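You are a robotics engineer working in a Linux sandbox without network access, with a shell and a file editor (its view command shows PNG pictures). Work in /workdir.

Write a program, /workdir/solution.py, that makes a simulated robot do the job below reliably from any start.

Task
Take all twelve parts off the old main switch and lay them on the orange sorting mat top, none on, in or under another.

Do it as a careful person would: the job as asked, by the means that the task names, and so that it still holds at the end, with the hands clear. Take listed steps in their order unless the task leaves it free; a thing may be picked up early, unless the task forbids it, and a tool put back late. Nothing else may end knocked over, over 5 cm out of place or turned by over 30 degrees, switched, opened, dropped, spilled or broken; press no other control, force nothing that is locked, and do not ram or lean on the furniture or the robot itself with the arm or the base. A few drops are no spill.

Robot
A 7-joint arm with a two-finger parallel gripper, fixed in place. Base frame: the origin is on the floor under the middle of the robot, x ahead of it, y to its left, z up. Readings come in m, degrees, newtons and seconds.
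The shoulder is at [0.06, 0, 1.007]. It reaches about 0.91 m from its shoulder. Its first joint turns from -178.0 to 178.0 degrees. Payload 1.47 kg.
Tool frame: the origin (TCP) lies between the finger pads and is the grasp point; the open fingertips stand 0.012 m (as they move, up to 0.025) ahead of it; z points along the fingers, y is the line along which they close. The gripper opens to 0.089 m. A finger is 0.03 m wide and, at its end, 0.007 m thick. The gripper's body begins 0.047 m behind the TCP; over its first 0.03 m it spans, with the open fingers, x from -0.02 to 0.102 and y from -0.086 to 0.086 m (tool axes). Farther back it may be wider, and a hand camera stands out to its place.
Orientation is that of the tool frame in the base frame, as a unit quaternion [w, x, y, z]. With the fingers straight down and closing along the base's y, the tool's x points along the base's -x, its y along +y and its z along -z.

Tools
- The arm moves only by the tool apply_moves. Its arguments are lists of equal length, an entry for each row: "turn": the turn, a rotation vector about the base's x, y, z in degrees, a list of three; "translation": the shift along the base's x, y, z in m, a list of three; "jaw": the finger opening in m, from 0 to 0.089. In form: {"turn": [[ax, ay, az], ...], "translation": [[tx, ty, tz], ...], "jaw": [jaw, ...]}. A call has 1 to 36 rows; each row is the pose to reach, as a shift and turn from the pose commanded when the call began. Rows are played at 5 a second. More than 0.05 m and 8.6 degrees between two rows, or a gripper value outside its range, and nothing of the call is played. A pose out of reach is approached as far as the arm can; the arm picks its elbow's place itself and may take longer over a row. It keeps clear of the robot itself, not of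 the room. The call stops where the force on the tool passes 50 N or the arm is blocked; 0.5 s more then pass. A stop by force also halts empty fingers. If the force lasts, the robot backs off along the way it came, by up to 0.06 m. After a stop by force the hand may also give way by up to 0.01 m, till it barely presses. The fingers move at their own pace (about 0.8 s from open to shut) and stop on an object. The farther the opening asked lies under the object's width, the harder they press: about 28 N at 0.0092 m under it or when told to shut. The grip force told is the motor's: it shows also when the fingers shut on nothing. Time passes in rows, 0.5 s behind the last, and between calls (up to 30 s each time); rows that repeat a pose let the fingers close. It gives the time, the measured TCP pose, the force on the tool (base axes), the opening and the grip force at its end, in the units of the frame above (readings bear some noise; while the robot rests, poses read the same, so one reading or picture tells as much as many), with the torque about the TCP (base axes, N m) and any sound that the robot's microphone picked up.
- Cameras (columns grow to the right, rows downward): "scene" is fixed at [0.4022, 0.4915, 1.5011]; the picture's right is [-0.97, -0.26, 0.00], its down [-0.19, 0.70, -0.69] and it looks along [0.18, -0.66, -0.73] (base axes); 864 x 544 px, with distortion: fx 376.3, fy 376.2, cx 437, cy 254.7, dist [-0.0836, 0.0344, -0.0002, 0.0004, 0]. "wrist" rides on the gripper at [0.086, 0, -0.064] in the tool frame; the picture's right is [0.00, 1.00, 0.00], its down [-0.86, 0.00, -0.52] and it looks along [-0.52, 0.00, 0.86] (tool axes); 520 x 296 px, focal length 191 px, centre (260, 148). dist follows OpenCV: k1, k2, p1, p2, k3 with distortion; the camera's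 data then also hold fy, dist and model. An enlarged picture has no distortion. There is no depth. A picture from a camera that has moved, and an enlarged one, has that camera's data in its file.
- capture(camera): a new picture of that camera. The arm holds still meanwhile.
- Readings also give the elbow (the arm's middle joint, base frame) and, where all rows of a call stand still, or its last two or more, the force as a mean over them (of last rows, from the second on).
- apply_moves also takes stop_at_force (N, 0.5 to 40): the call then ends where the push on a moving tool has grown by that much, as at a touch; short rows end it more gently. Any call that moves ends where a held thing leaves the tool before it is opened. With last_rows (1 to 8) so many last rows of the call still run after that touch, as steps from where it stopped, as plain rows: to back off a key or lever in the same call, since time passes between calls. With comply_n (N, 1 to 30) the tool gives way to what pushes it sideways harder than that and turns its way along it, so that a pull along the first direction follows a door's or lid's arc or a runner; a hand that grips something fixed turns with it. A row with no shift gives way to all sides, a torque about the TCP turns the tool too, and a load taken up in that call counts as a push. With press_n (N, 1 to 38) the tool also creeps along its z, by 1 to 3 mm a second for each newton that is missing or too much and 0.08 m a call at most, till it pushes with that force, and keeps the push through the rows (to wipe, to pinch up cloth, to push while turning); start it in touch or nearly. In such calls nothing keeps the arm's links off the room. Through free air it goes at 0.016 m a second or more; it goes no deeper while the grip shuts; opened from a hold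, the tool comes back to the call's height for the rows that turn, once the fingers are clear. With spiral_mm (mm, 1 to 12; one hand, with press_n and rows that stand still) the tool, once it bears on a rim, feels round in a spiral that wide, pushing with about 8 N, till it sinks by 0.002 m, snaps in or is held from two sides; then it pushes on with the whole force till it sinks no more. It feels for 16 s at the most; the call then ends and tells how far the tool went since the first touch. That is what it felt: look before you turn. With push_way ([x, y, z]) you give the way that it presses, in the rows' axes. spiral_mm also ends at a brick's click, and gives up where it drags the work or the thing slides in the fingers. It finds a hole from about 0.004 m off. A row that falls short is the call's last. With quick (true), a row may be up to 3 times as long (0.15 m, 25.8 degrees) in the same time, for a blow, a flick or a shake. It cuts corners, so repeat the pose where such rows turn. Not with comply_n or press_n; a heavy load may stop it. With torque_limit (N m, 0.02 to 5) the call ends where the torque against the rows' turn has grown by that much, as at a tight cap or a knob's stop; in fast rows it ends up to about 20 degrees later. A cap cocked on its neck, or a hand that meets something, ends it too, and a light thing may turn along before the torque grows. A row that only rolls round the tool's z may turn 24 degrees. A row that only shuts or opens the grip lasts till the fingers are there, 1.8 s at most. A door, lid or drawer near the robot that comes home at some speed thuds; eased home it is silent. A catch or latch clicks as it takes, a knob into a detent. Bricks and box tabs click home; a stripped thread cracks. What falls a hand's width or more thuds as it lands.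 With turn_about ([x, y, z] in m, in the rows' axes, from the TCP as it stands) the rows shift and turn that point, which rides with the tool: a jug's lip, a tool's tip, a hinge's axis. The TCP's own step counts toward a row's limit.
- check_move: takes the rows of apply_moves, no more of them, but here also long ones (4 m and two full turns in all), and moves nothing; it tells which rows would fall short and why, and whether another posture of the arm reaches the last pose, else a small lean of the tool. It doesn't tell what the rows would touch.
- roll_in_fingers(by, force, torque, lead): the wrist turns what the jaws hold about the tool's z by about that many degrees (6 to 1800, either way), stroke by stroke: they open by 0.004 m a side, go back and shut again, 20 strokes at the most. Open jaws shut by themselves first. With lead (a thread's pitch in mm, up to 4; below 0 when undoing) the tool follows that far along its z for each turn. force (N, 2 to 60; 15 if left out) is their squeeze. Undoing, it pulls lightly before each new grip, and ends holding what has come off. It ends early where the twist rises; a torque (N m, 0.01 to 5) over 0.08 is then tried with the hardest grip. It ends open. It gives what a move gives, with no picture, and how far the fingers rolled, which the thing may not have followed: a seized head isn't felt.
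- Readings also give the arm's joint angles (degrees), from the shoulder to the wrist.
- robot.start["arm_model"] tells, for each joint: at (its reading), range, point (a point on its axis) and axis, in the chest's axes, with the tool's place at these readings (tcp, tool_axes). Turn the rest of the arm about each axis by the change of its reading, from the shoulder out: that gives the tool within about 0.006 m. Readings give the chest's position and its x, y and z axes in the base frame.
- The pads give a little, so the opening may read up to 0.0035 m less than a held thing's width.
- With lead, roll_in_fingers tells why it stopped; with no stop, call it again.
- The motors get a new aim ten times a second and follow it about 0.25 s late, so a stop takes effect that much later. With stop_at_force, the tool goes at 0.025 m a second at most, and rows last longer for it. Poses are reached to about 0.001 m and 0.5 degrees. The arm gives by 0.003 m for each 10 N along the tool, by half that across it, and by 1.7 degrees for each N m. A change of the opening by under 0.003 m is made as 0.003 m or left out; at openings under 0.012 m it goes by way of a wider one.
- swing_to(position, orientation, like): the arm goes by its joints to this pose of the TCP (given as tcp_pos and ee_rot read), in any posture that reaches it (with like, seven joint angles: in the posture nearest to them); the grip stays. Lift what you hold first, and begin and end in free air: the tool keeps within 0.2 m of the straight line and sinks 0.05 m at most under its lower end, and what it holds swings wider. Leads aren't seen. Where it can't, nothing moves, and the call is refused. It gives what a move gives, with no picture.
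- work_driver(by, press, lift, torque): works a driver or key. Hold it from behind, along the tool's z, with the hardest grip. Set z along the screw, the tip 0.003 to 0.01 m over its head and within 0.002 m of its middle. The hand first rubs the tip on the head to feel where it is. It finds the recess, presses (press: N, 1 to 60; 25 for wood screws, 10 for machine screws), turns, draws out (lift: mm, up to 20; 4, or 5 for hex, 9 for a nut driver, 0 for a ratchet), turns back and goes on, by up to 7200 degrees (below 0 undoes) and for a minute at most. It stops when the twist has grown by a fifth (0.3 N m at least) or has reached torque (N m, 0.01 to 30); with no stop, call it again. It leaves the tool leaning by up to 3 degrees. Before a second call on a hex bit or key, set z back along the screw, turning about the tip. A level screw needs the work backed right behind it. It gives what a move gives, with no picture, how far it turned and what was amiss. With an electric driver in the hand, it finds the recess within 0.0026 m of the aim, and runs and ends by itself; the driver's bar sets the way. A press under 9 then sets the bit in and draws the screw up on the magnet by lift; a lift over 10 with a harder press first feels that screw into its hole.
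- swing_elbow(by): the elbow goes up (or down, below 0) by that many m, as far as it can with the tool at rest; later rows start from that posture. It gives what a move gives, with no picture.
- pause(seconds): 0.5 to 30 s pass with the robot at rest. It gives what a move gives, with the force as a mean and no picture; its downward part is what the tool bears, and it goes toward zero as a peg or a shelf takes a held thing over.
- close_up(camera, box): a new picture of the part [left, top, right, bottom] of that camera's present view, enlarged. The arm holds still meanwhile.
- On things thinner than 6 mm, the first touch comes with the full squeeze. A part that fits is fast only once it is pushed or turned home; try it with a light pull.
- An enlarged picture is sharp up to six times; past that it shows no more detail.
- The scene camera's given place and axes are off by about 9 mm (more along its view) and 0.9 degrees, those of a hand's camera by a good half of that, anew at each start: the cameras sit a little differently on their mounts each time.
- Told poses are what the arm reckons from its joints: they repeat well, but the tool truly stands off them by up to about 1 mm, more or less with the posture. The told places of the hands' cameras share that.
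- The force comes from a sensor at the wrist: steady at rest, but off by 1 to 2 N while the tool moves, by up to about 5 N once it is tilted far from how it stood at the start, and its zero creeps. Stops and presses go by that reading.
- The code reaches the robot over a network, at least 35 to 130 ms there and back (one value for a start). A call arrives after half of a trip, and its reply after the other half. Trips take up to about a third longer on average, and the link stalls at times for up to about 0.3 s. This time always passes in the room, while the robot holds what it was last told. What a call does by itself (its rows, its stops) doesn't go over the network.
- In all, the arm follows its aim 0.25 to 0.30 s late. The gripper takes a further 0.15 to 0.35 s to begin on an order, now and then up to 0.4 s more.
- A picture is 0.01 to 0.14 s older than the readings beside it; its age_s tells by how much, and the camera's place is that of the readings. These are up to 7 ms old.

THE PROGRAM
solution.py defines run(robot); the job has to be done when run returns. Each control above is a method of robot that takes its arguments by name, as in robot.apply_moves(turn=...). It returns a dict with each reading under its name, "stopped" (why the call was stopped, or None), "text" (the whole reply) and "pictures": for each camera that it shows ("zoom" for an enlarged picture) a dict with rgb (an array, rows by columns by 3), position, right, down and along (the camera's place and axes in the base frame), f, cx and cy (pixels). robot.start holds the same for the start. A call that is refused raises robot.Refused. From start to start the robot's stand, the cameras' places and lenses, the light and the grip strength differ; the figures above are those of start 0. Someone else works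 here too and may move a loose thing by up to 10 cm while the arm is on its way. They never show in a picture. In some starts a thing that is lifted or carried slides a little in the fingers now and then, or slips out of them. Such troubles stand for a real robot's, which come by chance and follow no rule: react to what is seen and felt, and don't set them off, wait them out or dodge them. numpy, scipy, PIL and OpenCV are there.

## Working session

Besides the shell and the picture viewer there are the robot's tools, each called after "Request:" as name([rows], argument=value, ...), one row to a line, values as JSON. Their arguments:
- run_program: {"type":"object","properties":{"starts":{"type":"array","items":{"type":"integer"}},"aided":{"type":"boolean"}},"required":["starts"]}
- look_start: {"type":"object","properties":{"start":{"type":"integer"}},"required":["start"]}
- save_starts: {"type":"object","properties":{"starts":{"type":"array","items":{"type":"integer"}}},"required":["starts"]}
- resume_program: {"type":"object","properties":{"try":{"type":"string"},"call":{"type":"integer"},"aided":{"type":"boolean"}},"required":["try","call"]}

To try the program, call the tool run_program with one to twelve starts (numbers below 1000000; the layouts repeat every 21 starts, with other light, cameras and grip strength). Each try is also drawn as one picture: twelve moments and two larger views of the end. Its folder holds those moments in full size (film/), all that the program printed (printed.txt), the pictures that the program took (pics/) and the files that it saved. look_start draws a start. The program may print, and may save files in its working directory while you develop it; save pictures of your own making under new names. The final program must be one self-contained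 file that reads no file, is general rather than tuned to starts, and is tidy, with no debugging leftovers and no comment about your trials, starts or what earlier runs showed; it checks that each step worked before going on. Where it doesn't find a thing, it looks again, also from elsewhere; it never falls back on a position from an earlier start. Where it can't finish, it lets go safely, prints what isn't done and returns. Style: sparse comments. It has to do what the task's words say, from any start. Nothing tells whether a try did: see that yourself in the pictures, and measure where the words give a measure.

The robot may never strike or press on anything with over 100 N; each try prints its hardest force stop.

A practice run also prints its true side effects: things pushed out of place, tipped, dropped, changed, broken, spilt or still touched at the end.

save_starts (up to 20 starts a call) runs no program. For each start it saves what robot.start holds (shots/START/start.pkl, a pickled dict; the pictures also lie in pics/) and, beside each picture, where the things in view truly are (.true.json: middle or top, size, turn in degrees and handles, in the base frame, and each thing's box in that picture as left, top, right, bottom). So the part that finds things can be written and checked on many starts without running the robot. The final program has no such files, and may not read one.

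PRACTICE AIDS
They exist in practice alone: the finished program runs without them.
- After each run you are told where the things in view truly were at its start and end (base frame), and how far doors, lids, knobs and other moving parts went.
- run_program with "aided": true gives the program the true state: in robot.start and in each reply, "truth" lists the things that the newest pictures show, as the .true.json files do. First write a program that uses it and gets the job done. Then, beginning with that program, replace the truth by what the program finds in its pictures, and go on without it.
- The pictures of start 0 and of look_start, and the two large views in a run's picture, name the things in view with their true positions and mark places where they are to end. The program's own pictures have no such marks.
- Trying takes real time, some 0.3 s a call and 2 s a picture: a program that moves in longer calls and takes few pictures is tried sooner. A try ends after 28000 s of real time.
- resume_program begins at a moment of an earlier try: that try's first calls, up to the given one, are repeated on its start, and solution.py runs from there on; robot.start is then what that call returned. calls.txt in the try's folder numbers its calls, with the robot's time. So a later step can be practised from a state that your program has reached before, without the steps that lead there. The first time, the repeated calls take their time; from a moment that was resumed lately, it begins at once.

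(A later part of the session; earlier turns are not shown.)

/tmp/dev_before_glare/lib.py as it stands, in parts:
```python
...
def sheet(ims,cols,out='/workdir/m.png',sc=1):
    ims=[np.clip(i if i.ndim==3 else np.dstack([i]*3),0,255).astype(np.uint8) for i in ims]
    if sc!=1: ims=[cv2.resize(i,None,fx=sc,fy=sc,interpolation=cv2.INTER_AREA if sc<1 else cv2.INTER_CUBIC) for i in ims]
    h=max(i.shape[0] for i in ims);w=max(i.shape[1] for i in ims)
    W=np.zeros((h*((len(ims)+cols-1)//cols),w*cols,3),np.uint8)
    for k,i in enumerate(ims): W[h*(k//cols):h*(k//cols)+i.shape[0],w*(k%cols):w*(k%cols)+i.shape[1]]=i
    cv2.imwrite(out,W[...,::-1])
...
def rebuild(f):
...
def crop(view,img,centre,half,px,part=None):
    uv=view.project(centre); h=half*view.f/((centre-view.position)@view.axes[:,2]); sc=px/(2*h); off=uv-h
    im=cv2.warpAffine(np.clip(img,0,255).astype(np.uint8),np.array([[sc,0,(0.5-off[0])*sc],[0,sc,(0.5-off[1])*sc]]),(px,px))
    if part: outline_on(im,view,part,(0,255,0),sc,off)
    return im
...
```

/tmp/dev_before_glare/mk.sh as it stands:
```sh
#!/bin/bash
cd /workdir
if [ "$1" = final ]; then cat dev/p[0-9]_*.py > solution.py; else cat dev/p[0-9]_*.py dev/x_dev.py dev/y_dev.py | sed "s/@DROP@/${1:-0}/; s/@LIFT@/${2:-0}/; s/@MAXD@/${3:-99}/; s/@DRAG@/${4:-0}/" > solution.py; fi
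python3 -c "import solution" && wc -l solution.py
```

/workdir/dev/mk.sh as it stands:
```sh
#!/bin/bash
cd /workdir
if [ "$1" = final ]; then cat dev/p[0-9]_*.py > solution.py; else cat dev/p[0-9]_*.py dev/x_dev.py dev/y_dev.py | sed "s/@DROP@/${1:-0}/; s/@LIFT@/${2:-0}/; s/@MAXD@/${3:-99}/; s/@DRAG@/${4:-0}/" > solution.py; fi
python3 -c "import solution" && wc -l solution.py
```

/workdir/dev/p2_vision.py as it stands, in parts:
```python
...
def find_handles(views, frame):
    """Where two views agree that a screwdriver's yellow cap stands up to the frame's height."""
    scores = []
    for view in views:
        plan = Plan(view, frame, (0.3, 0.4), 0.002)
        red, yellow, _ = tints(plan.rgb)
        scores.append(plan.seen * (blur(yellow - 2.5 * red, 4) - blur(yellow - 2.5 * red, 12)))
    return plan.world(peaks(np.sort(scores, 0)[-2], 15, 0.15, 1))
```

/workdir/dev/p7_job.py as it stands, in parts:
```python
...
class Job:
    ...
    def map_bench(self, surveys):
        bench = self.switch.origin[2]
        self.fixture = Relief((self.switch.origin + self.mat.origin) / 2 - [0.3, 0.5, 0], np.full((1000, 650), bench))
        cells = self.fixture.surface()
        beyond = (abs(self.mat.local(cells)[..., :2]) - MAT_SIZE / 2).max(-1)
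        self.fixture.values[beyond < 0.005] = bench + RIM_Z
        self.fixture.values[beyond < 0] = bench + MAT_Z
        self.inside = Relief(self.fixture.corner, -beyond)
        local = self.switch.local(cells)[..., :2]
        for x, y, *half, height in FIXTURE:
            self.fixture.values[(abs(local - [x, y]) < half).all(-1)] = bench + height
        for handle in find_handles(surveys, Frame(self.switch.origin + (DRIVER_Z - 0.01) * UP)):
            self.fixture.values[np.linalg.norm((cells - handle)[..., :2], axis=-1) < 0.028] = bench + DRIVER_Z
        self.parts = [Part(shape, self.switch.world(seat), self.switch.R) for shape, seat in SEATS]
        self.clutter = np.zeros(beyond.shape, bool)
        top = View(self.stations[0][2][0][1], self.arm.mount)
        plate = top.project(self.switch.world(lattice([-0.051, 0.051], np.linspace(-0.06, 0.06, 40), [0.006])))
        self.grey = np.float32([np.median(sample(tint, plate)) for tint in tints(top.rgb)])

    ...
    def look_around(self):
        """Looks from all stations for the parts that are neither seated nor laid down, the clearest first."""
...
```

```bash
cd /workdir && sed -i 's/0)\[-2\], 15, 0.15, 1)/0)[-2], 15, 0.26, 1)/' dev/p2_vision.py && sed -i 's/axis=-1) < 0.028\]/axis=-1) < 0.032]/' dev/p7_job.py && dev/mk.sh 0.15 0.03 2
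```

```text
1325 solution.py
```

Request:
run_program(starts=[39,1067,1050,1051,1069], aided=true)

```text
start 39: the program ran to its end; ended at 804 s after 194 calls; force stops 0; side effects: none; picture: runs/025_start39/film.png
truly, at the start (base frame, m): orange sorting mat top top [0.715, -0.285, 0.754], turned -90.0 degrees; steel strap middle [0.73, 0.0, 0.81], turned -90.0 degrees; brass terminal middle [0.703, 0.03, 0.781], turned -90.0 degrees; brass terminal middle [0.703, 0.0, 0.781], turned -90.0 degrees; brass terminal middle [0.703, -0.03, 0.781], turned -90.0 degrees; brass terminal middle [0.757, 0.03, 0.781], turned -90.0 degrees; brass terminal middle [0.757, 0.0, 0.781], turned -90.0 degrees; brass terminal middle [0.757, -0.03, 0.781], turned -90.0 degrees; copper bridge middle [0.73, 0.03, 0.788], turned -90.0 degrees; copper bridge middle [0.73, 0.0, 0.788], turned -90.0 degrees; copper bridge middle [0.73, -0.03, 0.788], turned -90.0 degrees; strap screw middle [0.73, 0.053, 0.808], turned -90.0 degrees; strap screw middle [0.73, -0.053, 0.808], turned -90.0 degrees; yellow cross screwdriver middle [0.733, 0.176, 0.862], turned -109.0 degrees
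truly, at the end (base frame, m): orange sorting mat top top [0.715, -0.285, 0.754], turned -90.0 degrees; steel strap middle [0.683, -0.357, 0.758], turned -90.0 degrees; brass terminal middle [0.621, -0.249, 0.765], turned -90.0 degrees; brass terminal middle [0.628, -0.32, 0.765], turned 0.0 degrees; brass terminal middle [0.628, -0.393, 0.765], turned 0.0 degrees; brass terminal middle [0.633, -0.183, 0.765], turned -90.0 degrees; brass terminal middle [0.694, -0.195, 0.765], turned -90.0 degrees; brass terminal middle [0.683, -0.255, 0.765], turned -90.0 degrees; copper bridge middle [0.779, -0.167, 0.76], turned -90.0 degrees; copper bridge middle [0.773, -0.24, 0.76], turned -91.0 degrees; copper bridge middle [0.761, -0.311, 0.76], turned -91.0 degrees; strap screw middle [0.726, -0.405, 0.758], turned 178.0 degrees; strap screw middle [0.804, -0.392, 0.758], turned -93.0 degrees

start 1067: the program ran to its end; ended at 2105 s after 801 calls; force stops 0; side effects: none; picture: runs/025_start1067/film.png
truly, at the start (base frame, m): orange sorting mat top top [0.665, -0.235, 0.754], turned -90.0 degrees; steel strap middle [0.68, 0.05, 0.81], turned -90.0 degrees; brass terminal middle [0.653, 0.08, 0.781], turned -90.0 degrees; brass terminal middle [0.653, 0.05, 0.781], turned -90.0 degrees; brass terminal middle [0.653, 0.02, 0.781], turned -90.0 degrees; brass terminal middle [0.707, 0.08, 0.781], turned -90.0 degrees; brass terminal middle [0.707, 0.05, 0.781], turned -90.0 degrees; brass terminal middle [0.707, 0.02, 0.781], turned -90.0 degrees; copper bridge middle [0.68, 0.08, 0.788], turned -90.0 degrees; copper bridge middle [0.68, 0.05, 0.788], turned -90.0 degrees; copper bridge middle [0.68, 0.02, 0.788], turned -90.0 degrees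; yellow cross screwdriver middle [0.683, 0.226, 0.862], turned -109.0 degrees
truly, at the end (base frame, m): orange sorting mat top top [0.665, -0.235, 0.754], turned -90.0 degrees; steel strap middle [0.702, -0.307, 0.758], turned -90.0 degrees; brass terminal middle [0.762, -0.14, 0.765], turned -90.0 degrees; brass terminal middle [0.637, -0.296, 0.765], turned -90.0 degrees; brass terminal middle [0.763, -0.2, 0.765], turned -90.0 degrees; brass terminal middle [0.697, -0.199, 0.765], turned -90.0 degrees; brass terminal middle [0.691, -0.151, 0.765], turned -90.0 degrees; brass terminal middle [0.625, -0.187, 0.765], turned -90.0 degrees; copper bridge middle [0.753, -0.29, 0.76], turned 0.0 degrees; copper bridge middle [0.631, -0.352, 0.76], turned -89.0 degrees; copper bridge middle [0.607, -0.246, 0.76], turned -90.0 degrees; strap screw middle [0.744, -0.356, 0.758], turned 177.0 degrees; strap screw middle [0.702, -0.362, 0.764], turned 86.0 degrees

start 1050: the program ran to its end; ended at 1889 s after 715 calls; force stops 0; side effects: none; picture: runs/025_start1050/film.png
truly, at the start (base frame, m): orange sorting mat top top [0.715, -0.185, 0.754], turned -90.0 degrees; steel strap middle [0.73, 0.1, 0.81], turned -90.0 degrees; brass terminal middle [0.703, 0.13, 0.781], turned -90.0 degrees; brass terminal middle [0.703, 0.1, 0.781], turned -90.0 degrees; brass terminal middle [0.703, 0.07, 0.781], turned -90.0 degrees; brass terminal middle [0.757, 0.13, 0.781], turned -90.0 degrees; brass terminal middle [0.757, 0.1, 0.781], turned -90.0 degrees; brass terminal middle [0.757, 0.07, 0.781], turned -90.0 degrees; copper bridge middle [0.73, 0.13, 0.788], turned -90.0 degrees; copper bridge middle [0.73, 0.1, 0.788], turned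 -90.0 degrees; copper bridge middle [0.73, 0.07, 0.788], turned -90.0 degrees; strap screw middle [0.73, 0.153, 0.808], turned -90.0 degrees; strap screw middle [0.73, 0.047, 0.808], turned -90.0 degrees
truly, at the end (base frame, m): orange sorting mat top top [0.715, -0.185, 0.754], turned -90.0 degrees; steel strap middle [0.729, -0.261, 0.758], turned -90.0 degrees; brass terminal middle [0.7, -0.082, 0.765], turned -90.0 degrees; brass terminal middle [0.663, -0.194, 0.765], turned -90.0 degrees; brass terminal middle [0.759, -0.16, 0.765], turned -90.0 degrees; brass terminal middle [0.633, -0.13, 0.765], turned -90.0 degrees; brass terminal middle [0.693, -0.141, 0.765], turned -90.0 degrees; brass terminal middle [0.663, -0.243, 0.765], turned -90.0 degrees; copper bridge middle [0.786, -0.068, 0.772], turned -37.0 degrees; copper bridge middle [0.657, -0.3, 0.76], turned -90.0 degrees; copper bridge middle [0.805, -0.292, 0.76], turned -180.0 degrees; strap screw middle [0.744, -0.052, 0.758], turned -7.0 degrees; strap screw middle [0.734, -0.011, 0.754], turned 31.0 degrees

start 1051: the program ran to its end; ended at 859 s after 218 calls; force stops 0; side effects: none; picture: runs/025_start1051/film.png
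truly, at the start (base frame, m): orange sorting mat top top [0.615, -0.335, 0.754], turned -90.0 degrees; steel strap middle [0.63, -0.05, 0.81], turned -90.0 degrees; brass terminal middle [0.603, -0.02, 0.781], turned -90.0 degrees; brass terminal middle [0.603, -0.05, 0.781], turned -90.0 degrees; brass terminal middle [0.603, -0.08, 0.781], turned -90.0 degrees; brass terminal middle [0.657, -0.02, 0.781], turned -90.0 degrees; brass terminal middle [0.657, -0.05, 0.781], turned -90.0 degrees; brass terminal middle [0.657, -0.08, 0.781], turned -90.0 degrees; copper bridge middle [0.63, -0.02, 0.788], turned -90.0 degrees; copper bridge middle [0.63, -0.05, 0.788], turned -90.0 degrees; copper bridge middle [0.63, -0.08, 0.788], turned -90.0 degrees; strap screw middle [0.63, 0.003, 0.808], turned -90.0 degrees; strap screw middle [0.63, -0.103, 0.808], turned -90.0 degrees; yellow cross screwdriver middle [0.633, 0.126, 0.862], turned -109.0 degrees
truly, at the end (base frame, m): orange sorting mat top top [0.615, -0.335, 0.754], turned -90.0 degrees; steel strap middle [0.71, -0.355, 0.758], turned -89.0 degrees; brass terminal middle [0.541, -0.383, 0.765], turned -90.0 degrees; brass terminal middle [0.571, -0.323, 0.765], turned -90.0 degrees; brass terminal middle [0.644, -0.317, 0.765], turned -90.0 degrees; brass terminal middle [0.518, -0.323, 0.765], turned -90.0 degrees; brass terminal middle [0.614, -0.269, 0.765], turned -90.0 degrees; brass terminal middle [0.522, -0.443, 0.765], turned 0.0 degrees; copper bridge middle [0.698, -0.248, 0.76], turned -90.0 degrees; copper bridge middle [0.614, -0.38, 0.76], turned -91.0 degrees; copper bridge middle [0.589, -0.453, 0.76], turned -91.0 degrees; strap screw middle [0.654, -0.456, 0.758], turned -179.0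 degrees; strap screw middle [0.703, -0.457, 0.758], turned 177.0 degrees

start 1069: the program ran to its end; ended at 903 s after 269 calls; force stops 0; side effects: none; picture: runs/025_start1069/film.png
truly, at the start (base frame, m): orange sorting mat top top [0.565, -0.185, 0.754], turned -90.0 degrees; steel strap middle [0.58, 0.1, 0.81], turned -90.0 degrees; brass terminal middle [0.553, 0.13, 0.781], turned -90.0 degrees; brass terminal middle [0.553, 0.1, 0.781], turned -90.0 degrees; brass terminal middle [0.553, 0.07, 0.781], turned -90.0 degrees; brass terminal middle [0.607, 0.13, 0.781], turned -90.0 degrees; brass terminal middle [0.607, 0.1, 0.781], turned -90.0 degrees; brass terminal middle [0.607, 0.07, 0.781], turned -90.0 degrees; copper bridge middle [0.58, 0.13, 0.788], turned -90.0 degrees; copper bridge middle [0.58, 0.1, 0.788], turned -90.0 degrees; copper bridge middle [0.58, 0.07, 0.788], turned -90.0 degrees; strap screw middle [0.58, 0.153, 0.808], turned -90.0 degrees; strap screw middle [0.58, 0.047, 0.808], turned -90.0 degrees; yellow cross screwdriver middle [0.583, 0.276, 0.862], turned -109.0 degrees
truly, at the end (base frame, m): orange sorting mat top top [0.565, -0.185, 0.754], turned -90.0 degrees; steel strap middle [0.587, -0.249, 0.758], turned -90.0 degrees; brass terminal middle [0.472, -0.256, 0.765], turned -90.0 degrees; brass terminal middle [0.52, -0.208, 0.765], turned -90.0 degrees; brass terminal middle [0.522, -0.257, 0.765], turned -90.0 degrees; brass terminal middle [0.466, -0.196, 0.765], turned -90.0 degrees; brass terminal middle [0.563, -0.143, 0.765], turned -90.0 degrees; brass terminal middle [0.573, -0.043, 0.765], turned -91.0 degrees; copper bridge middle [0.647, -0.097, 0.76],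 turned -90.0 degrees; copper bridge middle [0.647, -0.159, 0.76], turned -90.0 degrees; copper bridge middle [0.521, -0.308, 0.76], turned -90.0 degrees; strap screw middle [0.647, -0.252, 0.758], turned -3.0 degrees; strap screw middle [0.644, -0.305, 0.758], turned -2.0 degrees
```

```bash
cd /workdir && python3 dev/sum.py 025
```

```text
== 025_start1050 Not done: screw lying astray | minfit [0.38, 0.38] maxerr 3.0 J3 58 F 3
  0 scr seat f0 | slipped
  0 scr astray z5 fit0.30 t79/79 e1 f0.5 | GRIP None
  1 scr seat f0 | DROP 15 of 39 | slipped
  1 scr astray z5 fit0.28 t79/79 e1 f0.5 | GRIP None
  5 bri seat f0 | DROP 13 of 23 | slipped
  1 scr astray z5 fit0.29 t80/79 e1 f3 | GRIP None
  1 scr astray z5 fit0.28 t80/79 e1 f4 | GRIP w5 o10 lean6 | the grip missed 
  1 scr astray z5 fit0.28 t80/79 e1 f5 | GRIP w5 o10 lean6 | the grip missed 
  1 scr astray z5 fit0.28 t80/79 e1 f6 | GRIP w6 o11 lean10
  1 scr astray z5 fit0.28 t79/79 e1 f7 | GRIP w5 o10 lean0 | the grip missed 
  1 scr astray z6 fit0.29 t79/79 e1 f8 | GRIP w5 o10 lean0 | the grip missed 
  1 scr astray z6 fit0.28 t78/79 e2 f9 | GRIP w5 o10 lean6
  1 scr astray z6 fit0.28 t79/79 e2 f10 | GRIP w5 o12 lean6 | the grip missed 
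  1 scr astray z6 fit0.28 t78/79 e2 f11 | GRIP w5 o12 lean10 | the grip missed  | Not done: screw lying astray
== 025_start1051 All twelve parts lie on the mat. | minfit [0.34, 0.36] maxerr 4.0 J3 57 F 3
== 025_start1067 Not done: screw lying astray | minfit [0.4, 0.46] maxerr 4.0 J3 37 F 3
  0 scr seat f0 | DROP 2 of 3 | slipped
  3 bri seat f0 | DROP 0 of 22 | slipped
  3 bri astray z36 fit0.49 t88/87 e1 f0.5 | GRIP None
  7 ter seat f0 | GRIP None
  9 ter seat f0 | the fingers did not get round 
  3 bri astray z35 fit0.49 t88/89 e1 f3 | GRIP w66 o73 lean0
  0 scr seat f0.5 | the grip missed 
  9 ter seat f1
  7 ter seat f3
  0 scr astray z34 fit0.10 t86/79 e388 f1.5 | GRIP w20 o31 lean0 | the grip missed 
  0 scr astray z34 fit0.09 t77/79 e421 f2.5 | GRIP w11 o18 lean0 | the grip missed 
  0 scr astray z34 fit0.10 t76/79 e417 f3.5 | GRIP w12 o23 lean0 | the grip missed 
  0 scr astray z34 fit0.10 t80/79 e421 f4.5 | GRIP w11 o18 lean0
  0 scr astray z34 fit0.09 t80/79 e421 f5.5 | GRIP w11 o22 lean0 | the grip missed 
  0 scr astray z32 fit0.09 t88/79 e388 f6.5 | GRIP w11 o22 lean0 | the grip missed 
  0 scr astray z32 fit0.09 t88/79 e388 f7.5 | GRIP w11 o22 lean0
  0 scr astray z32 fit0.09 t87/79 e388 f8.5 | GRIP w11 o22 lean0 | the grip missed 
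  0 scr astray z34 fit0.08 t81/79 e422 f9.5 | GRIP w21 o32 lean6 | the grip missed 
  0 scr astray z40 fit0.08 t1/79 e417 f10.5 | GRIP w5 o16 lean10
  0 scr astray z21 fit0.09 t82/79 e61 f11.5 | GRIP w5 o16 lean15 | the grip missed  | Not done: screw lying astray
== 025_start1069 All twelve parts lie on the mat. | minfit [0.41, 0.46] maxerr 5.0 J3 56 F 4
  2 str seat f0 | slipped
  7 ter seat f0 | DROP 4 of 20 | slipped
  7 ter astray z12 fit0.55 t1/0 e2 f0.5 | GRIP w14 o25 lean0 | DROP 2 of 14 | slipped
== 025_start39 All twelve parts lie on the mat. | minfit [0.43, 0.44] maxerr 5.0 J3 58 F 6
```

```bash
cd /workdir && cat dev/lg.sh; grep -n "PART\|NOTE\|LOOK\|DROP\|slipped\|  fit\|missed" runs/025_start1067/log.txt | cut -c1-150 | head -50; dev/lg.sh 025_start1067 30 45
```

```text
#!/bin/bash
# lg.sh run from to : compact calls
awk -v a=$2 -v b=$3 '/^#/{n=substr($1,2)+0} n>=a&&n<=b' runs/$1/log.txt | grep -v -E 'travel<comp|straighten|^  fit' | sed 's/<transfer<work//; s/ apply//; s/stop_at_force/s/; s/: the force.*//; s/array//' | ( [ -n "$4" ] && cat || sed 's/ J \[[^]]*\]//' ) | cut -c1-170
17:PART 0 screw still in the switch 0
35:DROP at row 2 of 3
39:the screw slipped from the fingers
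40:LOOK 50
53:  fit [ 0.4235 -0.0428  0.7614] 0.05
54:  fit [ 0.5317 -0.3782  0.7588] -0.02
55:  fit [0.4558 0.0105 0.7608] 0.01
56:  fit [ 0.8009 -0.2437  0.7687] -0.02
57:PART 1 screw still in the switch 0
82:  fit [ 0.7446 -0.3568  0.7582] 0.4
83:NOTE 1 screw on the mat [ 0.7446 -0.3568  0.7582] fit 0.40 tilt 81 ('err', array([ 1., -1.,  0.]), 79)
84:PART 2 strap still in the switch 0
96:  fit [ 0.702  -0.3088  0.7579] 0.76
97:NOTE 2 strap on the mat [ 0.702  -0.3088  0.7579] fit 0.76 tilt 1 ('err', array([-0., -2., -0.]), 0)
98:PART 3 bridge still in the switch 0
104:DROP at row 0 of 22
107:the bridge slipped from the fingers
108:LOOK 118
121:  fit [0.6858 0.0223 0.7856] 0.49
122:NOTE 3 bridge lying astray [0.6858 0.0223 0.7856] fit 0.49 tilt 88 ('err', array([ 1., -1., -0.]), 87)
123:PART 3 bridge lying astray 0.5
125:PART 4 bridge still in the switch 0
136:  fit [ 0.6315 -0.3524  0.7595] 0.46
137:NOTE 4 bridge on the mat [ 0.6315 -0.3524  0.7595] fit 0.46 tilt 86 ('err', array([ 0., -0., -1.]), 87)
138:LOOK 153
150:  fit [0.6859 0.0224 0.7856] 0.5
151:NOTE 3 bridge lying astray [0.6859 0.0224 0.7856] fit 0.50 tilt 88 ('err', array([ 1., -1., -0.]), 87)
152:PART 5 bridge still in the switch 0
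163:  fit [ 0.7535 -0.2916  0.7595] 0.51
164:NOTE 5 bridge on the mat [ 0.7535 -0.2916  0.7595] fit 0.51 tilt 86 ('err', array([ 0., -2., -0.]), 87)
165:LOOK 187
177:  fit [0.6856 0.0224 0.7858] 0.49
178:  fit [ 0.7213 -0.2911  0.7725] 0.09
179:NOTE 3 bridge lying astray [0.6856 0.0224 0.7858] fit 0.49 tilt 88 ('err', array([ 1., -1., -0.]), 87)
180:PART 6 terminal still in the switch 0
193:  fit [ 0.7622 -0.2004  0.7618] 0.58
194:NOTE 6 terminal on the mat [ 0.7622 -0.2004  0.7618] fit 0.58 tilt 86 ('err', array([-1., -0., -3.]), 0)
195:LOOK 223
207:  fit [0.686  0.0227 0.7855] 0.49
208:  fit [ 0.7214 -0.2897  0.7718] 0.09
209:  fit [ 0.8167 -0.2833  0.7839] 0.0
210:NOTE 3 bridge lying astray [0.686  0.0227 0.7855] fit 0.49 tilt 88 ('err', array([-0., -0., -0.]), 87)
211:PART 7 terminal still in the switch 0
213:PART 8 terminal still in the switch 0
224:  fit [ 0.6338 -0.2977  0.7608] 0.48
225:NOTE 8 terminal on the mat [ 0.6338 -0.2977  0.7608] fit 0.48 tilt 89 ('err', array([-3., -2., -4.]), 0)
226:LOOK 257
238:  fit [0.6857 0.0224 0.7858] 0.51
239:  fit [ 0.7689 -0.3563  0.7673] 0.02
240:  fit [ 0.7784 -0.1056  0.7597] 0.01
#32 travel<unscrew  t47 [0.6807, -0.0042, 0.8553] F [-0.1, 0.2, -0.1] w 0.02 0.1  
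#33 feel_down<unscrew {'s': 3} t50 [0.6808, -0.0044, 0.8393] F [-0.2, -0.1, 0.2] w 0.02 0.0 stopped in row 8
#34 unscrew  t51 [0.6802, -0.0036, 0.8394] F [0.0, 0.0, 0.3] w 0.02 0.0  
#35 close_on<unscrew  t52 [0.6802, -0.0034, 0.8394] F [-0.1, 0.5, 0.2] w 0.0104 25.1  
#36 unscrew  t54 [0.6804, -0.0039, 0.8398] F [0.0, 0.2, 0.2] w 0.0195 0.0  
#37 unscrew roll_ {'by': -900, 'force': 25, 'lead': -1.0} t121 [0.6801, -0.0035, 0.8422] F [-0.2, 0.0, 0.0] w 0.0176 0.0  ['fingers rolled: -900.0']
#38 unscrew  t122 [0.6801, -0.0036, 0.8422] F [-0.2, -0.1, 0.0] w 0.0208 0.1  
#39 unscrew  t123 [0.6798, -0.0036, 0.8398] F [-0.2, -0.3, 0.3] w 0.0208 0.0  
#40 close_on<unscrew  t125 [0.6799, -0.0035, 0.8402] F [-0.1, 0.1, 0.6] w 0.0109 25.2  
#41 unscrew  t126 [0.68, -0.0037, 0.8395] F [-0.2, 0.0, -0.1] w 0.0195 0.0  
#42 unscrew roll_ {'by': -900, 'force': 25, 'lead': -1.0} t202 [0.6802, -0.0035, 0.8414] F [0.2, 0.2, -0.2] w 0.0176 0.0  ['fingers rolled: -900.0']
#43 unscrew  t203 [0.6802, -0.0035, 0.8414] F [0.2, 0.3, 0.0] w 0.0203 0.1  
#44 unscrew  t204 [0.6805, -0.0036, 0.8401] F [0.2, 0.2, 0.0] w 0.0203 0.0  
#45 close_on<unscrew  t206 [0.6805, -0.0036, 0.8402] F [0.4, -0.1, 0.0] w 0.0104 24.7  
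```

```bash
cd /workdir && cat dev/p4_model.py dev/p6_plan.py
```

```text
# ---------------------------------------------------------------- the parts and their surroundings

class Shape:
    """A stack of blocks or discs, each (x, y, z size, height of its middle), as patches of its surface."""

    def __init__(self, name, metal, spacing, pieces, turned=False, top_heavy=False):
        self.name, self.metal, self.turned, self.top_heavy = name, metal, turned, top_heavy
        self.pieces = np.array(pieces)
        self.points, self.facets = self.surface(spacing)
        self.rims, self.spans, *self.normals = self.edges(2 * spacing)
        self.skin = self.surface(0.0008)[0]
        self.core = np.concatenate([lattice(*[np.linspace(-1, 1, 9) * max(s / 2 - 0.0025, 0) for s in size]) + z * UP
                                    for *size, z in pieces])
        self.area = float(np.linalg.norm(self.facets, axis=1).sum())
        self.radius = float(np.linalg.norm(self.points, axis=1).max())

    def surface(self, spacing):
        points, facets = [], []
        for (*size, z), axis, sign in itertools.product(self.pieces, range(3), (-1, 1)):
            counts = np.ceil(np.array(size) / spacing).astype(int)
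            ticks = [np.linspace(-s / 2, s / 2, n + 1) for s, n in zip(size, counts)]
            shares = [np.r_[0.5, np.ones(n - 1), 0.5] * s / n for s, n in zip(size, counts)]
            ticks[axis], shares[axis] = [sign * size[axis] / 2], [1.0]
            p, area, normal = lattice(*ticks), lattice(*shares).prod(1)[:, None], sign * np.eye(3)[axis]
            probe = (p + z * UP + 1e-4 * normal)[:, None] - self.pieces[:, 3:] * UP
            exposed = ~(abs(probe) < self.pieces[:, :3] / 2 + 1e-6).all(-1).any(-1)
            if self.turned:
                outward = p * [1, 1, 0] / np.maximum(np.hypot(p[:, :1], p[:, 1:2]), 1e-9)
                p = outward * abs(p[:, :2]).max(1, keepdims=True) + p * UP
                area, normal = area * np.pi / 4, outward if axis < 2 else normal
            points.append(p[exposed] + z * UP)
            facets.append((area * normal)[exposed])
        return np.concatenate(points), np.concatenate(facets)

    def edges(self, spacing):
        """Short stretches of the edges as rows of (middle, span, the two normals that meet there)."""
        stretches = []
        for x, y, height, z in self.pieces:
            ring = [level(yaw) if self.turned else np.sign(level(yaw))
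                    for yaw in range(45, 405, 30 if self.turned else 90)]
            ring, rise = np.array(ring) * [x / 2, y / 2, 0] + (z - height / 2) * UP, height * UP
            walls = np.cross(ring - np.roll(ring, 1, 0), UP)
            for k, corner in enumerate(ring):
                last = ring[k - 1]
                for a, b, other in ((last, corner, -UP), (last + rise, corner + rise, UP),
                                    (last, last + rise, walls[k - 1])):
                    count = int(np.ceil(norm(b - a) / spacing))
                    stretches += [(a + (b - a) * (i + 0.5) / count, (b - a) / count, walls[k], other)
                                  for i in range(count)]
        return np.array(stretches).transpose(1, 0, 2)


SCREW = Shape("screw", "steel", 0.0016, [(0.011, 0.011, 0.004, 0.008), (0.005, 0.005, 0.016, -0.002)],
              turned=True, top_heavy=True)
STRAP = Shape("strap", "steel", 0.004, [(0.016, 0.124, 0.008, 0)])
BRIDGE = Shape("bridge", "copper", 0.0035, [(0.024, 0.009, 0.010, 0.0125), (0.066, 0.012, 0.003, 0.006),
                                            (0.017, 0.009, 0.022, -0.0065)], top_heavy=True)
TERMINAL = Shape("terminal", "brass", 0.0028, [(0.016, 0.014, 0.022, 0)])

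# Where the parts sit in the switch, from the top layer down.
SEATS = [(SCREW, (0, y, 0.058)) for y in (-0.053, 0.053)] + [(STRAP, (0, 0, 0.060))]
SEATS += [(BRIDGE, (0, y, 0.0375)) for y in (-0.03, 0, 0.03)]
SEATS += [(TERMINAL, (x, y, 0.031)) for y in (-0.03, 0, 0.03) for x in (-0.027, 0.027)]

# The emptied switch as (x, y, half length, half width, height): plate, body, clamps, posts, pockets.
FIXTURE = [(0, 0, 0.060, 0.085, 0.008), (0, 0, 0.042, 0.063, 0.030)]
FIXTURE += [(x, y, 0.008, 0.008, 0.033) for x in (-0.03, 0.03) for y in (-0.067, 0.067)]
FIXTURE += [(0, y, 0.0095, 0.0085, 0.056) for y in (-0.053, 0.053)]
FIXTURE += [(x, y, 0.0085, 0.0075, 0.020) for x in (-0.027, 0.027) for y in (-0.03, 0, 0.03)]
FIXTURE += [(0, y, 0.0095, 0.005, 0.020) for y in (-0.03, 0, 0.03)]

SEATED, LOOSE, LOST, LAID = "still in the switch", "lying astray", "not found", "on the mat"
PATIENCE = 3


class Part:
    def __init__(self, shape, p, R):
        self.shape, self.p, self.R = shape, p, R
        self.seat, self.state, self.left_seat = (p, R), SEATED, False
        self.failures, self.drag_at = 0, PATIENCE + 1

    def skin(self, pose=None):
        p, R = pose or (self.p, self.R)
        return p + self.shape.skin @ R.T

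    def top(self):
        return float(self.skin()[:, 2].max())

    def lies_on(self, other):
        core = other.p + other.shape.core @ other.R.T
        return self.top() > other.top() and cKDTree(self.skin()[::3, :2]).query(core[:, :2])[0].min() < 0.0005

    def gap(self, other):
        """The distance between two parts as seen from above."""
        return float(cKDTree(self.skin()[::3, :2]).query(other.skin()[::3, :2])[0].min())


class Relief:
    """A value, mostly a height, for each square millimetre of the bench."""
    STEP = 0.001

    def __init__(self, corner, values):
        self.corner, self.values = np.asarray(corner[:2], np.float32), np.array(values, np.float32)

    def index(self, points):
        cells = ((points[..., :2] - self.corner) / self.STEP + 0.5).astype(np.int32)
        return cells[..., 1].clip(0, len(self.values) - 1), cells[..., 0].clip(0, len(self.values[0]) - 1)

    def at(self, points):
        return self.values[self.index(points)]

    def surface(self):
        rows, columns = np.indices(self.values.shape) * self.STEP
        return np.stack([self.corner[0] + columns, self.corner[1] + rows, self.values], -1)

    def lift(self, points):
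        """How far the points have to rise to lie on top."""
        return (self.at(points) - points[..., 2]).max(-1)

    def bearing(self, parts):
        relief = Relief(self.corner, self.values)
        for part in parts:
            np.maximum.at(relief.values, self.index(part.skin()), part.skin()[:, 2])
        return relief

    def widened(self, margin):
        spread = cv2.dilate if margin > 0 else cv2.erode
        return Relief(self.corner, spread(self.values, disc(abs(margin) / self.STEP)))

    def shade(self, eye):
        """The height under which things are hidden from the eye."""
        shade, (u, v) = self.values.copy(), (eye[:2] - self.corner) / self.STEP
        for t in np.linspace(0.06, 0.87, 60) ** 2:
            between = cv2.warpAffine(self.values, np.array([[1 - t, 0, t * u], [0, 1 - t, t * v]]),
                                     shade.shape[::-1], flags=cv2.WARP_INVERSE_MAP | cv2.INTER_NEAREST)
            np.maximum(shade, (between - float(t * eye[2])) / float(1 - t), out=shade)
        return Relief(self.corner, shade)


# ---------------------------------------------------------------- planning

def finger_end(opening):
    return np.interp(opening, [0.022, 0.04, 0.06, OPEN], [FINGER_END, 0.0243, 0.0213, 0.0125])


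# One finger, from the middle of its pad's end, and the underside of the gripper's body, from the TCP.
FINGER_PROFILE = [(0, 0), (2.5, 0), (5, 0), (7, 3), (9.7, 5.5), (12, 8), (14, 8), (14.3, 22), (14.3, 38), (20, 46),
                  (26, 52), (34, 55), (44, 55), (0, 8), (0, 20), (0, 36)]
FINGER = np.array([(x, y, -back) for x in np.linspace(-15, 15, 9) for y, back in FINGER_PROFILE]) / 1000
BODY = np.concatenate([lattice(np.linspace(-0.02, 0.102, 10), np.linspace(-0.086, 0.086, 13), [-0.047]),
                       lattice(np.linspace(-0.07, 0.145, 12), np.linspace(-0.07, 0.07, 8), [-0.11])])

# What a grip gains by leaving this much room around the fingers.
CLEARANCES = {0.0: 0, 0.001: 4, 0.002: 6, 0.004: 7}


def fingers(opening):
    one = FINGER + [0, opening / 2, finger_end(opening)]
    return np.concatenate([one, one * [1, -1, 1]])


def wrist_roll(p, R):
    return abs(wrap(heading(R[:, 0]) - heading(p - SHOULDER)))


def lays_flat(part, R):
    """Whether leaning the hand tips a standing, top-heavy part onto its side."""
    standing = part.shape.top_heavy and abs(part.R[2, 2]) > 0.85
    return standing and (part.shape.turned or abs(part.R[:, 0] @ R[:, 1]) > 0.85)


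def closing_lines(part):
    axes = list(part.R.T)
    if part.shape.turned:
        across = heading(axes[2]) + 90
        axes = [axes[2]] + [level(across + k) for k in ((0, 45, 90, 135) if abs(axes[2][2]) > 0.8 else (0,))]
    lines = [unit(a * [1, 1, 0]) for a in axes if abs(a[2]) < 0.75]
    return lines + [a for a in axes if 0.15 < abs(a[2]) < 0.65]


def grips_along(part, R, reliefs):
    """Rated grips with the tool turned as R: (score, TCP, width, opening)."""
    points, facets = part.shape.points @ part.R.T @ R, part.shape.facets @ part.R.T @ R
    low, high = points.min(0), points.max(0)
    reach = max(-low[0], high[0]) + 0.009
    tips = lattice(np.linspace(-reach, reach, 31), [0.0], np.arange(high[2], low[2] + 0.002, -0.0007)[-45:])
    x, z = (points[:, k] - tips[:, k, None] for k in (0, 2))
    between = (abs(x) < 0.0155) & (z < 0.0005)
    sides = np.array([np.where(between, sign * points[:, 1], -1).max(1) for sign in (-1, 1)])
    width, tips[:, 1] = sides.sum(0), (sides[1] - sides[0]) / 2
    areas, centres = [], []
    for sign, side in zip((-1, 1), sides):
        touching = (abs(x) < 0.013) & (z < -0.001) & (sign * points[:, 1] > side[:, None] - 0.0015)
        patch = touching * np.maximum(sign * facets[:, 1], 0)
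        areas.append(patch.sum(1))
        centres.append(patch @ points / np.maximum(areas[-1], 1e-12)[:, None])
    area, centre = np.min(areas, 0), np.mean(centres, 0)
    skew = np.linalg.norm((centres[1] - centres[0])[:, ::2], axis=1) / np.maximum(width, 0.001)
    depth = tips[:, 2] - centre[:, 2]
    score = (np.interp(depth, [0.001, 0.003, 0.007], [-5, 4.5, 10.5]) + 600 * np.minimum(np.sqrt(area), 0.008)
             - 400 * abs(centre[:, 0] - tips[:, 0]) - 200 * abs(centre[:, 0]) - 8 * skew - 50 * width)
    usable = (area > 2e-6) & (width > 0.004) & (width < 0.075) & (score > -10)
    tips, width, score = tips[usable], width[usable], score[usable]
    one = FINGER + width[:, None, None] * [0, 0.5, 0]
    for margin, relief in reliefs.items():
        play = margin + 0.0015
        swept = np.concatenate([one, one + [0, play, 0]], 1)
        swept = part.p + (np.concatenate([swept, swept * [1, -1, 1]], 1) + tips[:, None]) @ R.T
        free = np.flatnonzero(relief.lift(swept) < -0.0007)
        if len(free):
            k = free[score[free].argmax()]
            tcp = part.p + R @ (tips[k] - finger_end(width[k]) * UP)
            yield score[k] + CLEARANCES[margin], tcp, width[k], width[k] + 2 * play


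def within_means(p, R, roomy):
    return spare_reach(p + 0.02 * UP, R) > 0.002 and wrist_roll(p, R) < 150 and roomy.lift(p + BODY @ R.T) < -0.008


def plan_grip(part, relief, yaw, random):
    """The best grip as (TCP, orientation, width, opening), or None; failures make it less choosy."""
    reliefs = {margin: relief.widened(margin) for margin in CLEARANCES}
    roomy, grips = relief.widened(0.012), []
    lines = np.array(closing_lines(part))
    square = itertools.product(lines, (0, -6, 6, -15, 15, -30, 30, -45, 45))
    askew = itertools.product([level(yaw + k) for k in range(0, 180, 30)], (0, -10, 10))
    for line, lean in [*square, *(askew if part.state == LOOSE else ())]:
        down = unit(line * line[2] - UP)
        facing = np.stack([np.cross(line, down), line, down], 1) @ rot([0, lean, 0])
        tilt, slant = np.degrees(np.arccos(np.minimum([-facing[2, 2], abs(lines @ line).max()], 1)))
        for (score, p, width, opening), R in itertools.product(grips_along(part, facing, reliefs),
                                                               (facing, facing * [-1, -1, 1])):
            score += 7 * lays_flat(part, R) - 0.15 * (tilt + slant) - (wrist_roll(p, R) / 90) ** 3
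            if score > 6 - part.failures and within_means(p, R, roomy):
                grips.append((score + random.normal(0, min(part.failures, 2)), p, R, width, opening))
    return max(grips, key=lambda grip: grip[0])[1:] if grips else None


def plan_drag(part, relief, yaw, random):
    """Where to set the shut fingertips on a hemmed-in part, and the stroke that draws it into the open."""
    skin, tight, roomy, drags = part.skin(), relief.widened(0.001), relief.widened(0.012), []
    ground, crowding = relief.widened(-0.002), Relief(relief.corner, blur(relief.values, 12))
    for turn, lean, offset in itertools.product(range(-90, 90, 45), (0, 10, -10),
                                                lattice(np.arange(-4, 5), np.arange(-2, 3), [0]) * 0.003):
        R = hand(yaw + turn, lean)
        under = (abs(((skin - part.p) @ R - offset)[:, :2]) < [0.013, 0.004]).all(1)
        if under.any():
            p = part.p + R @ (offset + (((skin[under] - part.p) @ R[:, 2]).min() - FINGER_END) * UP)
            for stroke in 0.012 * np.array([level(yaw + k) for k in range(0, 360, 45)]):
                way = np.linspace(0, 1, 3)[:, None, None] * stroke
                if tight.lift(p + way + fingers(0) @ R.T).max() < -0.001 and within_means(p, R, roomy) \
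                        and ground.lift(skin[::9] + way).max() < 0.002:
                    drags.append((random.normal(0, 0.0005) - crowding.at(part.p + stroke) - 0.3 * norm(offset)
                                  - 0.0002 * abs(lean), p, R, stroke))
    if not drags:
        raise Trouble(f"the {part.shape.name} is out of the fingers' reach")
    return max(drags, key=lambda drag: drag[0])[1:]


def plan_rest(part, p, R, opening, mat, room, source):
    """The tool's pose that sets the part down with room around it, far side of the mat first."""
    load = (part.p + part.shape.points @ part.R.T - p) @ R
    spots = mat.world(lattice(*[np.arange(-size / 2, size / 2, 0.006) for size in MAT_SIZE], [0.0]))
    leans = [35 - np.degrees(np.arcsin(R[2, 0]))] if lays_flat(part, R) else [0, 8, 16]
    rests = []
    for (k, lean), yaw in itertools.product(enumerate(leans), range(-135, 91, 45)):
        turn = wrap(mat.yaw + yaw - heading(R[:, 0]))
        facing = rot(turn * UP) @ R @ rot([0, lean, 0])
        cloud = np.concatenate([load, fingers(opening)]) @ facing.T
        foot = (R.T @ (part.p - p)) @ facing.T * [1, 1, 0] + cloud[:, 2].min() * UP
        low = cloud[cloud[:, 2] < foot[2] + 0.028] - foot
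        outline = np.unique(np.round(low[:, :2] / 0.004), axis=0) * 0.004
        clearance = room.at(spots[:, None, :2] + outline).min(1)
        score = (60 * np.minimum(clearance, 0.022) + np.linalg.norm(spots - source, axis=1)
                 - 0.15 * k - 0.08 * (yaw % 90 != 0) - 0.0005 * abs(turn))
        score[(spare_reach(spots - foot + 0.04 * UP, facing) < 0.004) | (clearance < 0.003)] = -np.inf
        rests.append((score.max(), spots[score.argmax()] - foot, facing))
    score, *pose = max(rests, key=lambda rest: rest[0])
    if score == -np.inf:
        raise Trouble(f"no room on the mat for the {part.shape.name}")
    return tuple(pose), load


def low_path(rows, load, opening, relief, clearance):
    """The rows, raised or lowered so that the load passes closely over whatever is in the way."""
    relief, cloud = relief.widened(0.012), np.concatenate([load, fingers(opening), BODY])
    places = np.array([p for p, _ in rows])
    needed = np.array([p[2] + relief.lift(p + cloud @ R.T) + clearance for p, R in rows])
    apart = abs(np.arange(len(rows))[:, None] - np.arange(len(rows)))
    places[:, 2] = (needed - 0.012 * np.maximum(apart - 1, 0)).max(1)
    return [within_reach(p, R, p + R @ load.mean(0)) for p, (_, R) in zip(places, rows)]
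```

```bash
cd /workdir && grep -n "PART\|NOTE.*screw\|DROP\|slipped\|missed\|GRIP\|SWITCH" runs/025_start1050/log.txt | cut -c1-150 | grep -v "PART.*still" | awk 'NR<12 || NR>24' | head -30; n=$(grep -n "GRIP w5" runs/025_start1050/log.txt | head -1 | cut -d: -f1); sed -n "$((n-22)),$((n+10))p" runs/025_start1050/log.txt | grep -v "travel<comp\|fit \[" | sed 's/ J \[[^]]*\]//' | cut -c1-200
```

```text
16:SWITCH [0.7296 0.0995 0.7515] -0.18 [ 0.0012  0.0019  0.0002 -0.0806  0.0329 -0.253 ] MAT [ 0.7136 -0.185   0.7555] 0.0 tall 3209
38:the screw slipped from the fingers
56:NOTE 0 screw lying astray [ 0.7122 -0.0028  0.7554] fit 0.30 tilt 79 ('err', array([0., 0., 1.]), 79)
57:PART 0 screw lying astray 0.5
58:GRIP None
78:DROP at row 15 of 39
82:the screw slipped from the fingers
104:NOTE 0 screw on the mat [ 0.7435 -0.0516  0.7594] fit 0.38 tilt 80 ('err', array([-0.,  0.,  1.]), 79)
109:NOTE 1 screw lying astray [ 0.7121 -0.0027  0.7553] fit 0.28 tilt 79 ('err', array([0., 0., 1.]), 79)
110:PART 1 screw lying astray 0.5
111:GRIP None
418:GRIP None
440:NOTE 1 screw lying astray [ 0.7123 -0.0028  0.7553] fit 0.28 tilt 80 ('err', array([0., 0., 1.]), 79)
441:PART 1 screw lying astray 4
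442:GRIP w5 o10 lean6
448:the grip missed the screw
466:NOTE 1 screw lying astray [ 0.714  -0.0041  0.7554] fit 0.28 tilt 80 ('err', array([-0., -0.,  1.]), 79)
467:PART 1 screw lying astray 5
468:GRIP w5 o10 lean6
474:the grip missed the screw
492:NOTE 1 screw lying astray [ 0.7202 -0.0119  0.7553] fit 0.28 tilt 80 ('err', array([-1., -1.,  1.]), 79)
493:PART 1 screw lying astray 6
494:GRIP w6 o11 lean10
516:NOTE 1 screw lying astray [ 0.7243 -0.0091  0.7554] fit 0.28 tilt 79 ('err', array([-1., -1.,  1.]), 79)
517:PART 1 screw lying astray 7
518:GRIP w5 o10 lean0
524:the grip missed the screw
542:NOTE 1 screw lying astray [ 0.7246 -0.0087  0.7555] fit 0.29 tilt 79 ('err', array([-0., -1.,  1.]), 79)
543:PART 1 screw lying astray 8
544:GRIP w5 o10 lean0
#459 travel<approach<drag<make_room<transfer< apply  t1360 [0.7124, -0.0032, 0.7988] F [-0.6, -0.3, 0.2] w 0.0 19.6  
#460 feel_down<drag<make_room<transfer<work apply {'stop_at_force': 2.5} t1362 [0.7125, -0.0031, 0.7818] F [-0.4, -0.6, 1.6] w 0.0 19.1  
#461 drag<make_room<transfer<work apply {'press_n': 3, 'push_way': [0, 0, -1], 'stop_at_force': 12} t1364 [0.7239, -0.0029, 0.7802] F [-0.5, -0.3, 2.1] w 0.0 19.4  
LOOK 461
#462 rise<straighten<look_around<work apply  t1367 [0.7239, -0.0028, 1.0392] F [-0.6, -0.3, 0.3] w 0.0 19.3  
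#463 swing<straighten<look_around<work swing  t1368 [0.6564, 0.0898, 1.0413] F [-0.6, 0.0, 0.0] w 0.0 19.8  
NOTE 1 screw lying astray [ 0.7123 -0.0028  0.7553] fit 0.28 tilt 80 ('err', array([0., 0., 1.]), 79)
PART 1 screw lying astray 4
GRIP w5 o10 lean6
#486 swing<straighten<transfer<work swing  t1417 [0.6562, 0.0903, 1.0405] F [-1.1, 0.2, -0.2] w 0.0888 0.1  
#487 travel<approach<grip<transfer<work apply  t1420 [0.7037, -0.0023, 0.8018] F [-0.5, -0.3, 0.5] w 0.01 0.0  
#488 feel_down<grip<transfer<work apply {'stop_at_force': 4} t1422 [0.7032, -0.0017, 0.7847] F [-0.4, -0.5, 0.3] w 0.01 0.0  
#489 close_on<grip<transfer<work apply  t1423 [0.7033, -0.0017, 0.7848] F [-0.4, -0.4, 0.5] w 0.0 18.4  
#490 close_on<grip<transfer<work apply  t1425 [0.7032, -0.0017, 0.7848] F [-0.4, -0.5, 0.4] w 0.01 0.2  
the grip missed the screw
LOOK 490
#491 rise<straighten<look_around<work apply  t1427 [0.7032, -0.0018, 1.042] F [-0.5, -0.5, 0.4] w 0.01 0.0  
#492 swing<straighten<look_around<work swing  t1428 [0.6568, 0.0896, 1.0405] F [-0.4, -0.3, 0.2] w 0.01 0.0  
```

```bash
cd /workdir && export OMP_NUM_THREADS=1 && cat > dev/t49.py <<'E'
import sys; sys.path.insert(0,'dev')
from lib import *
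fs=sorted(glob.glob('runs/025_start1050/look*.pkl')); ims=[]
for f in (fs[1],fs[-1]):
    j,st=rebuild(f); j.look_around()
    print(f,[(t['centre'],t['tilt'],t.get('turn')) for t in j.truth if 'screw' == t['name'].split()[-1]])
    for k in (0,1): print(k,j.parts[k].state,j.parts[k].p,j.parts[k].R[:,2])
    part=j.parts[1]
    ims+=[crop(c.view,c.view.rgb,part.p,.035,260,part) for c in [j.cs[i] for i in (0,4,6,8,10)]]
sheet(ims,5)
E
python3 dev/t49.py
```

```text
runs/025_start1050/look095.pkl [([0.744, -0.052, 0.758], 79, None), ([0.712, -0.003, 0.754], 79, None)]
0 on the mat [ 0.7435 -0.0516  0.7594] [ 0.1072 -0.9794  0.1709]
1 lying astray [ 0.7121 -0.0027  0.7553] [-0.6626  0.7253  0.1868]
runs/025_start1050/look691.pkl [([0.744, -0.052, 0.758], 79, None), ([0.734, -0.011, 0.754], 79, None)]
0 on the mat [ 0.7449 -0.0514  0.7594] [ 0.0159 -0.9864  0.1636]
1 lying astray [ 0.7333 -0.0112  0.7555] [-0.5002  0.841   0.2063]
```

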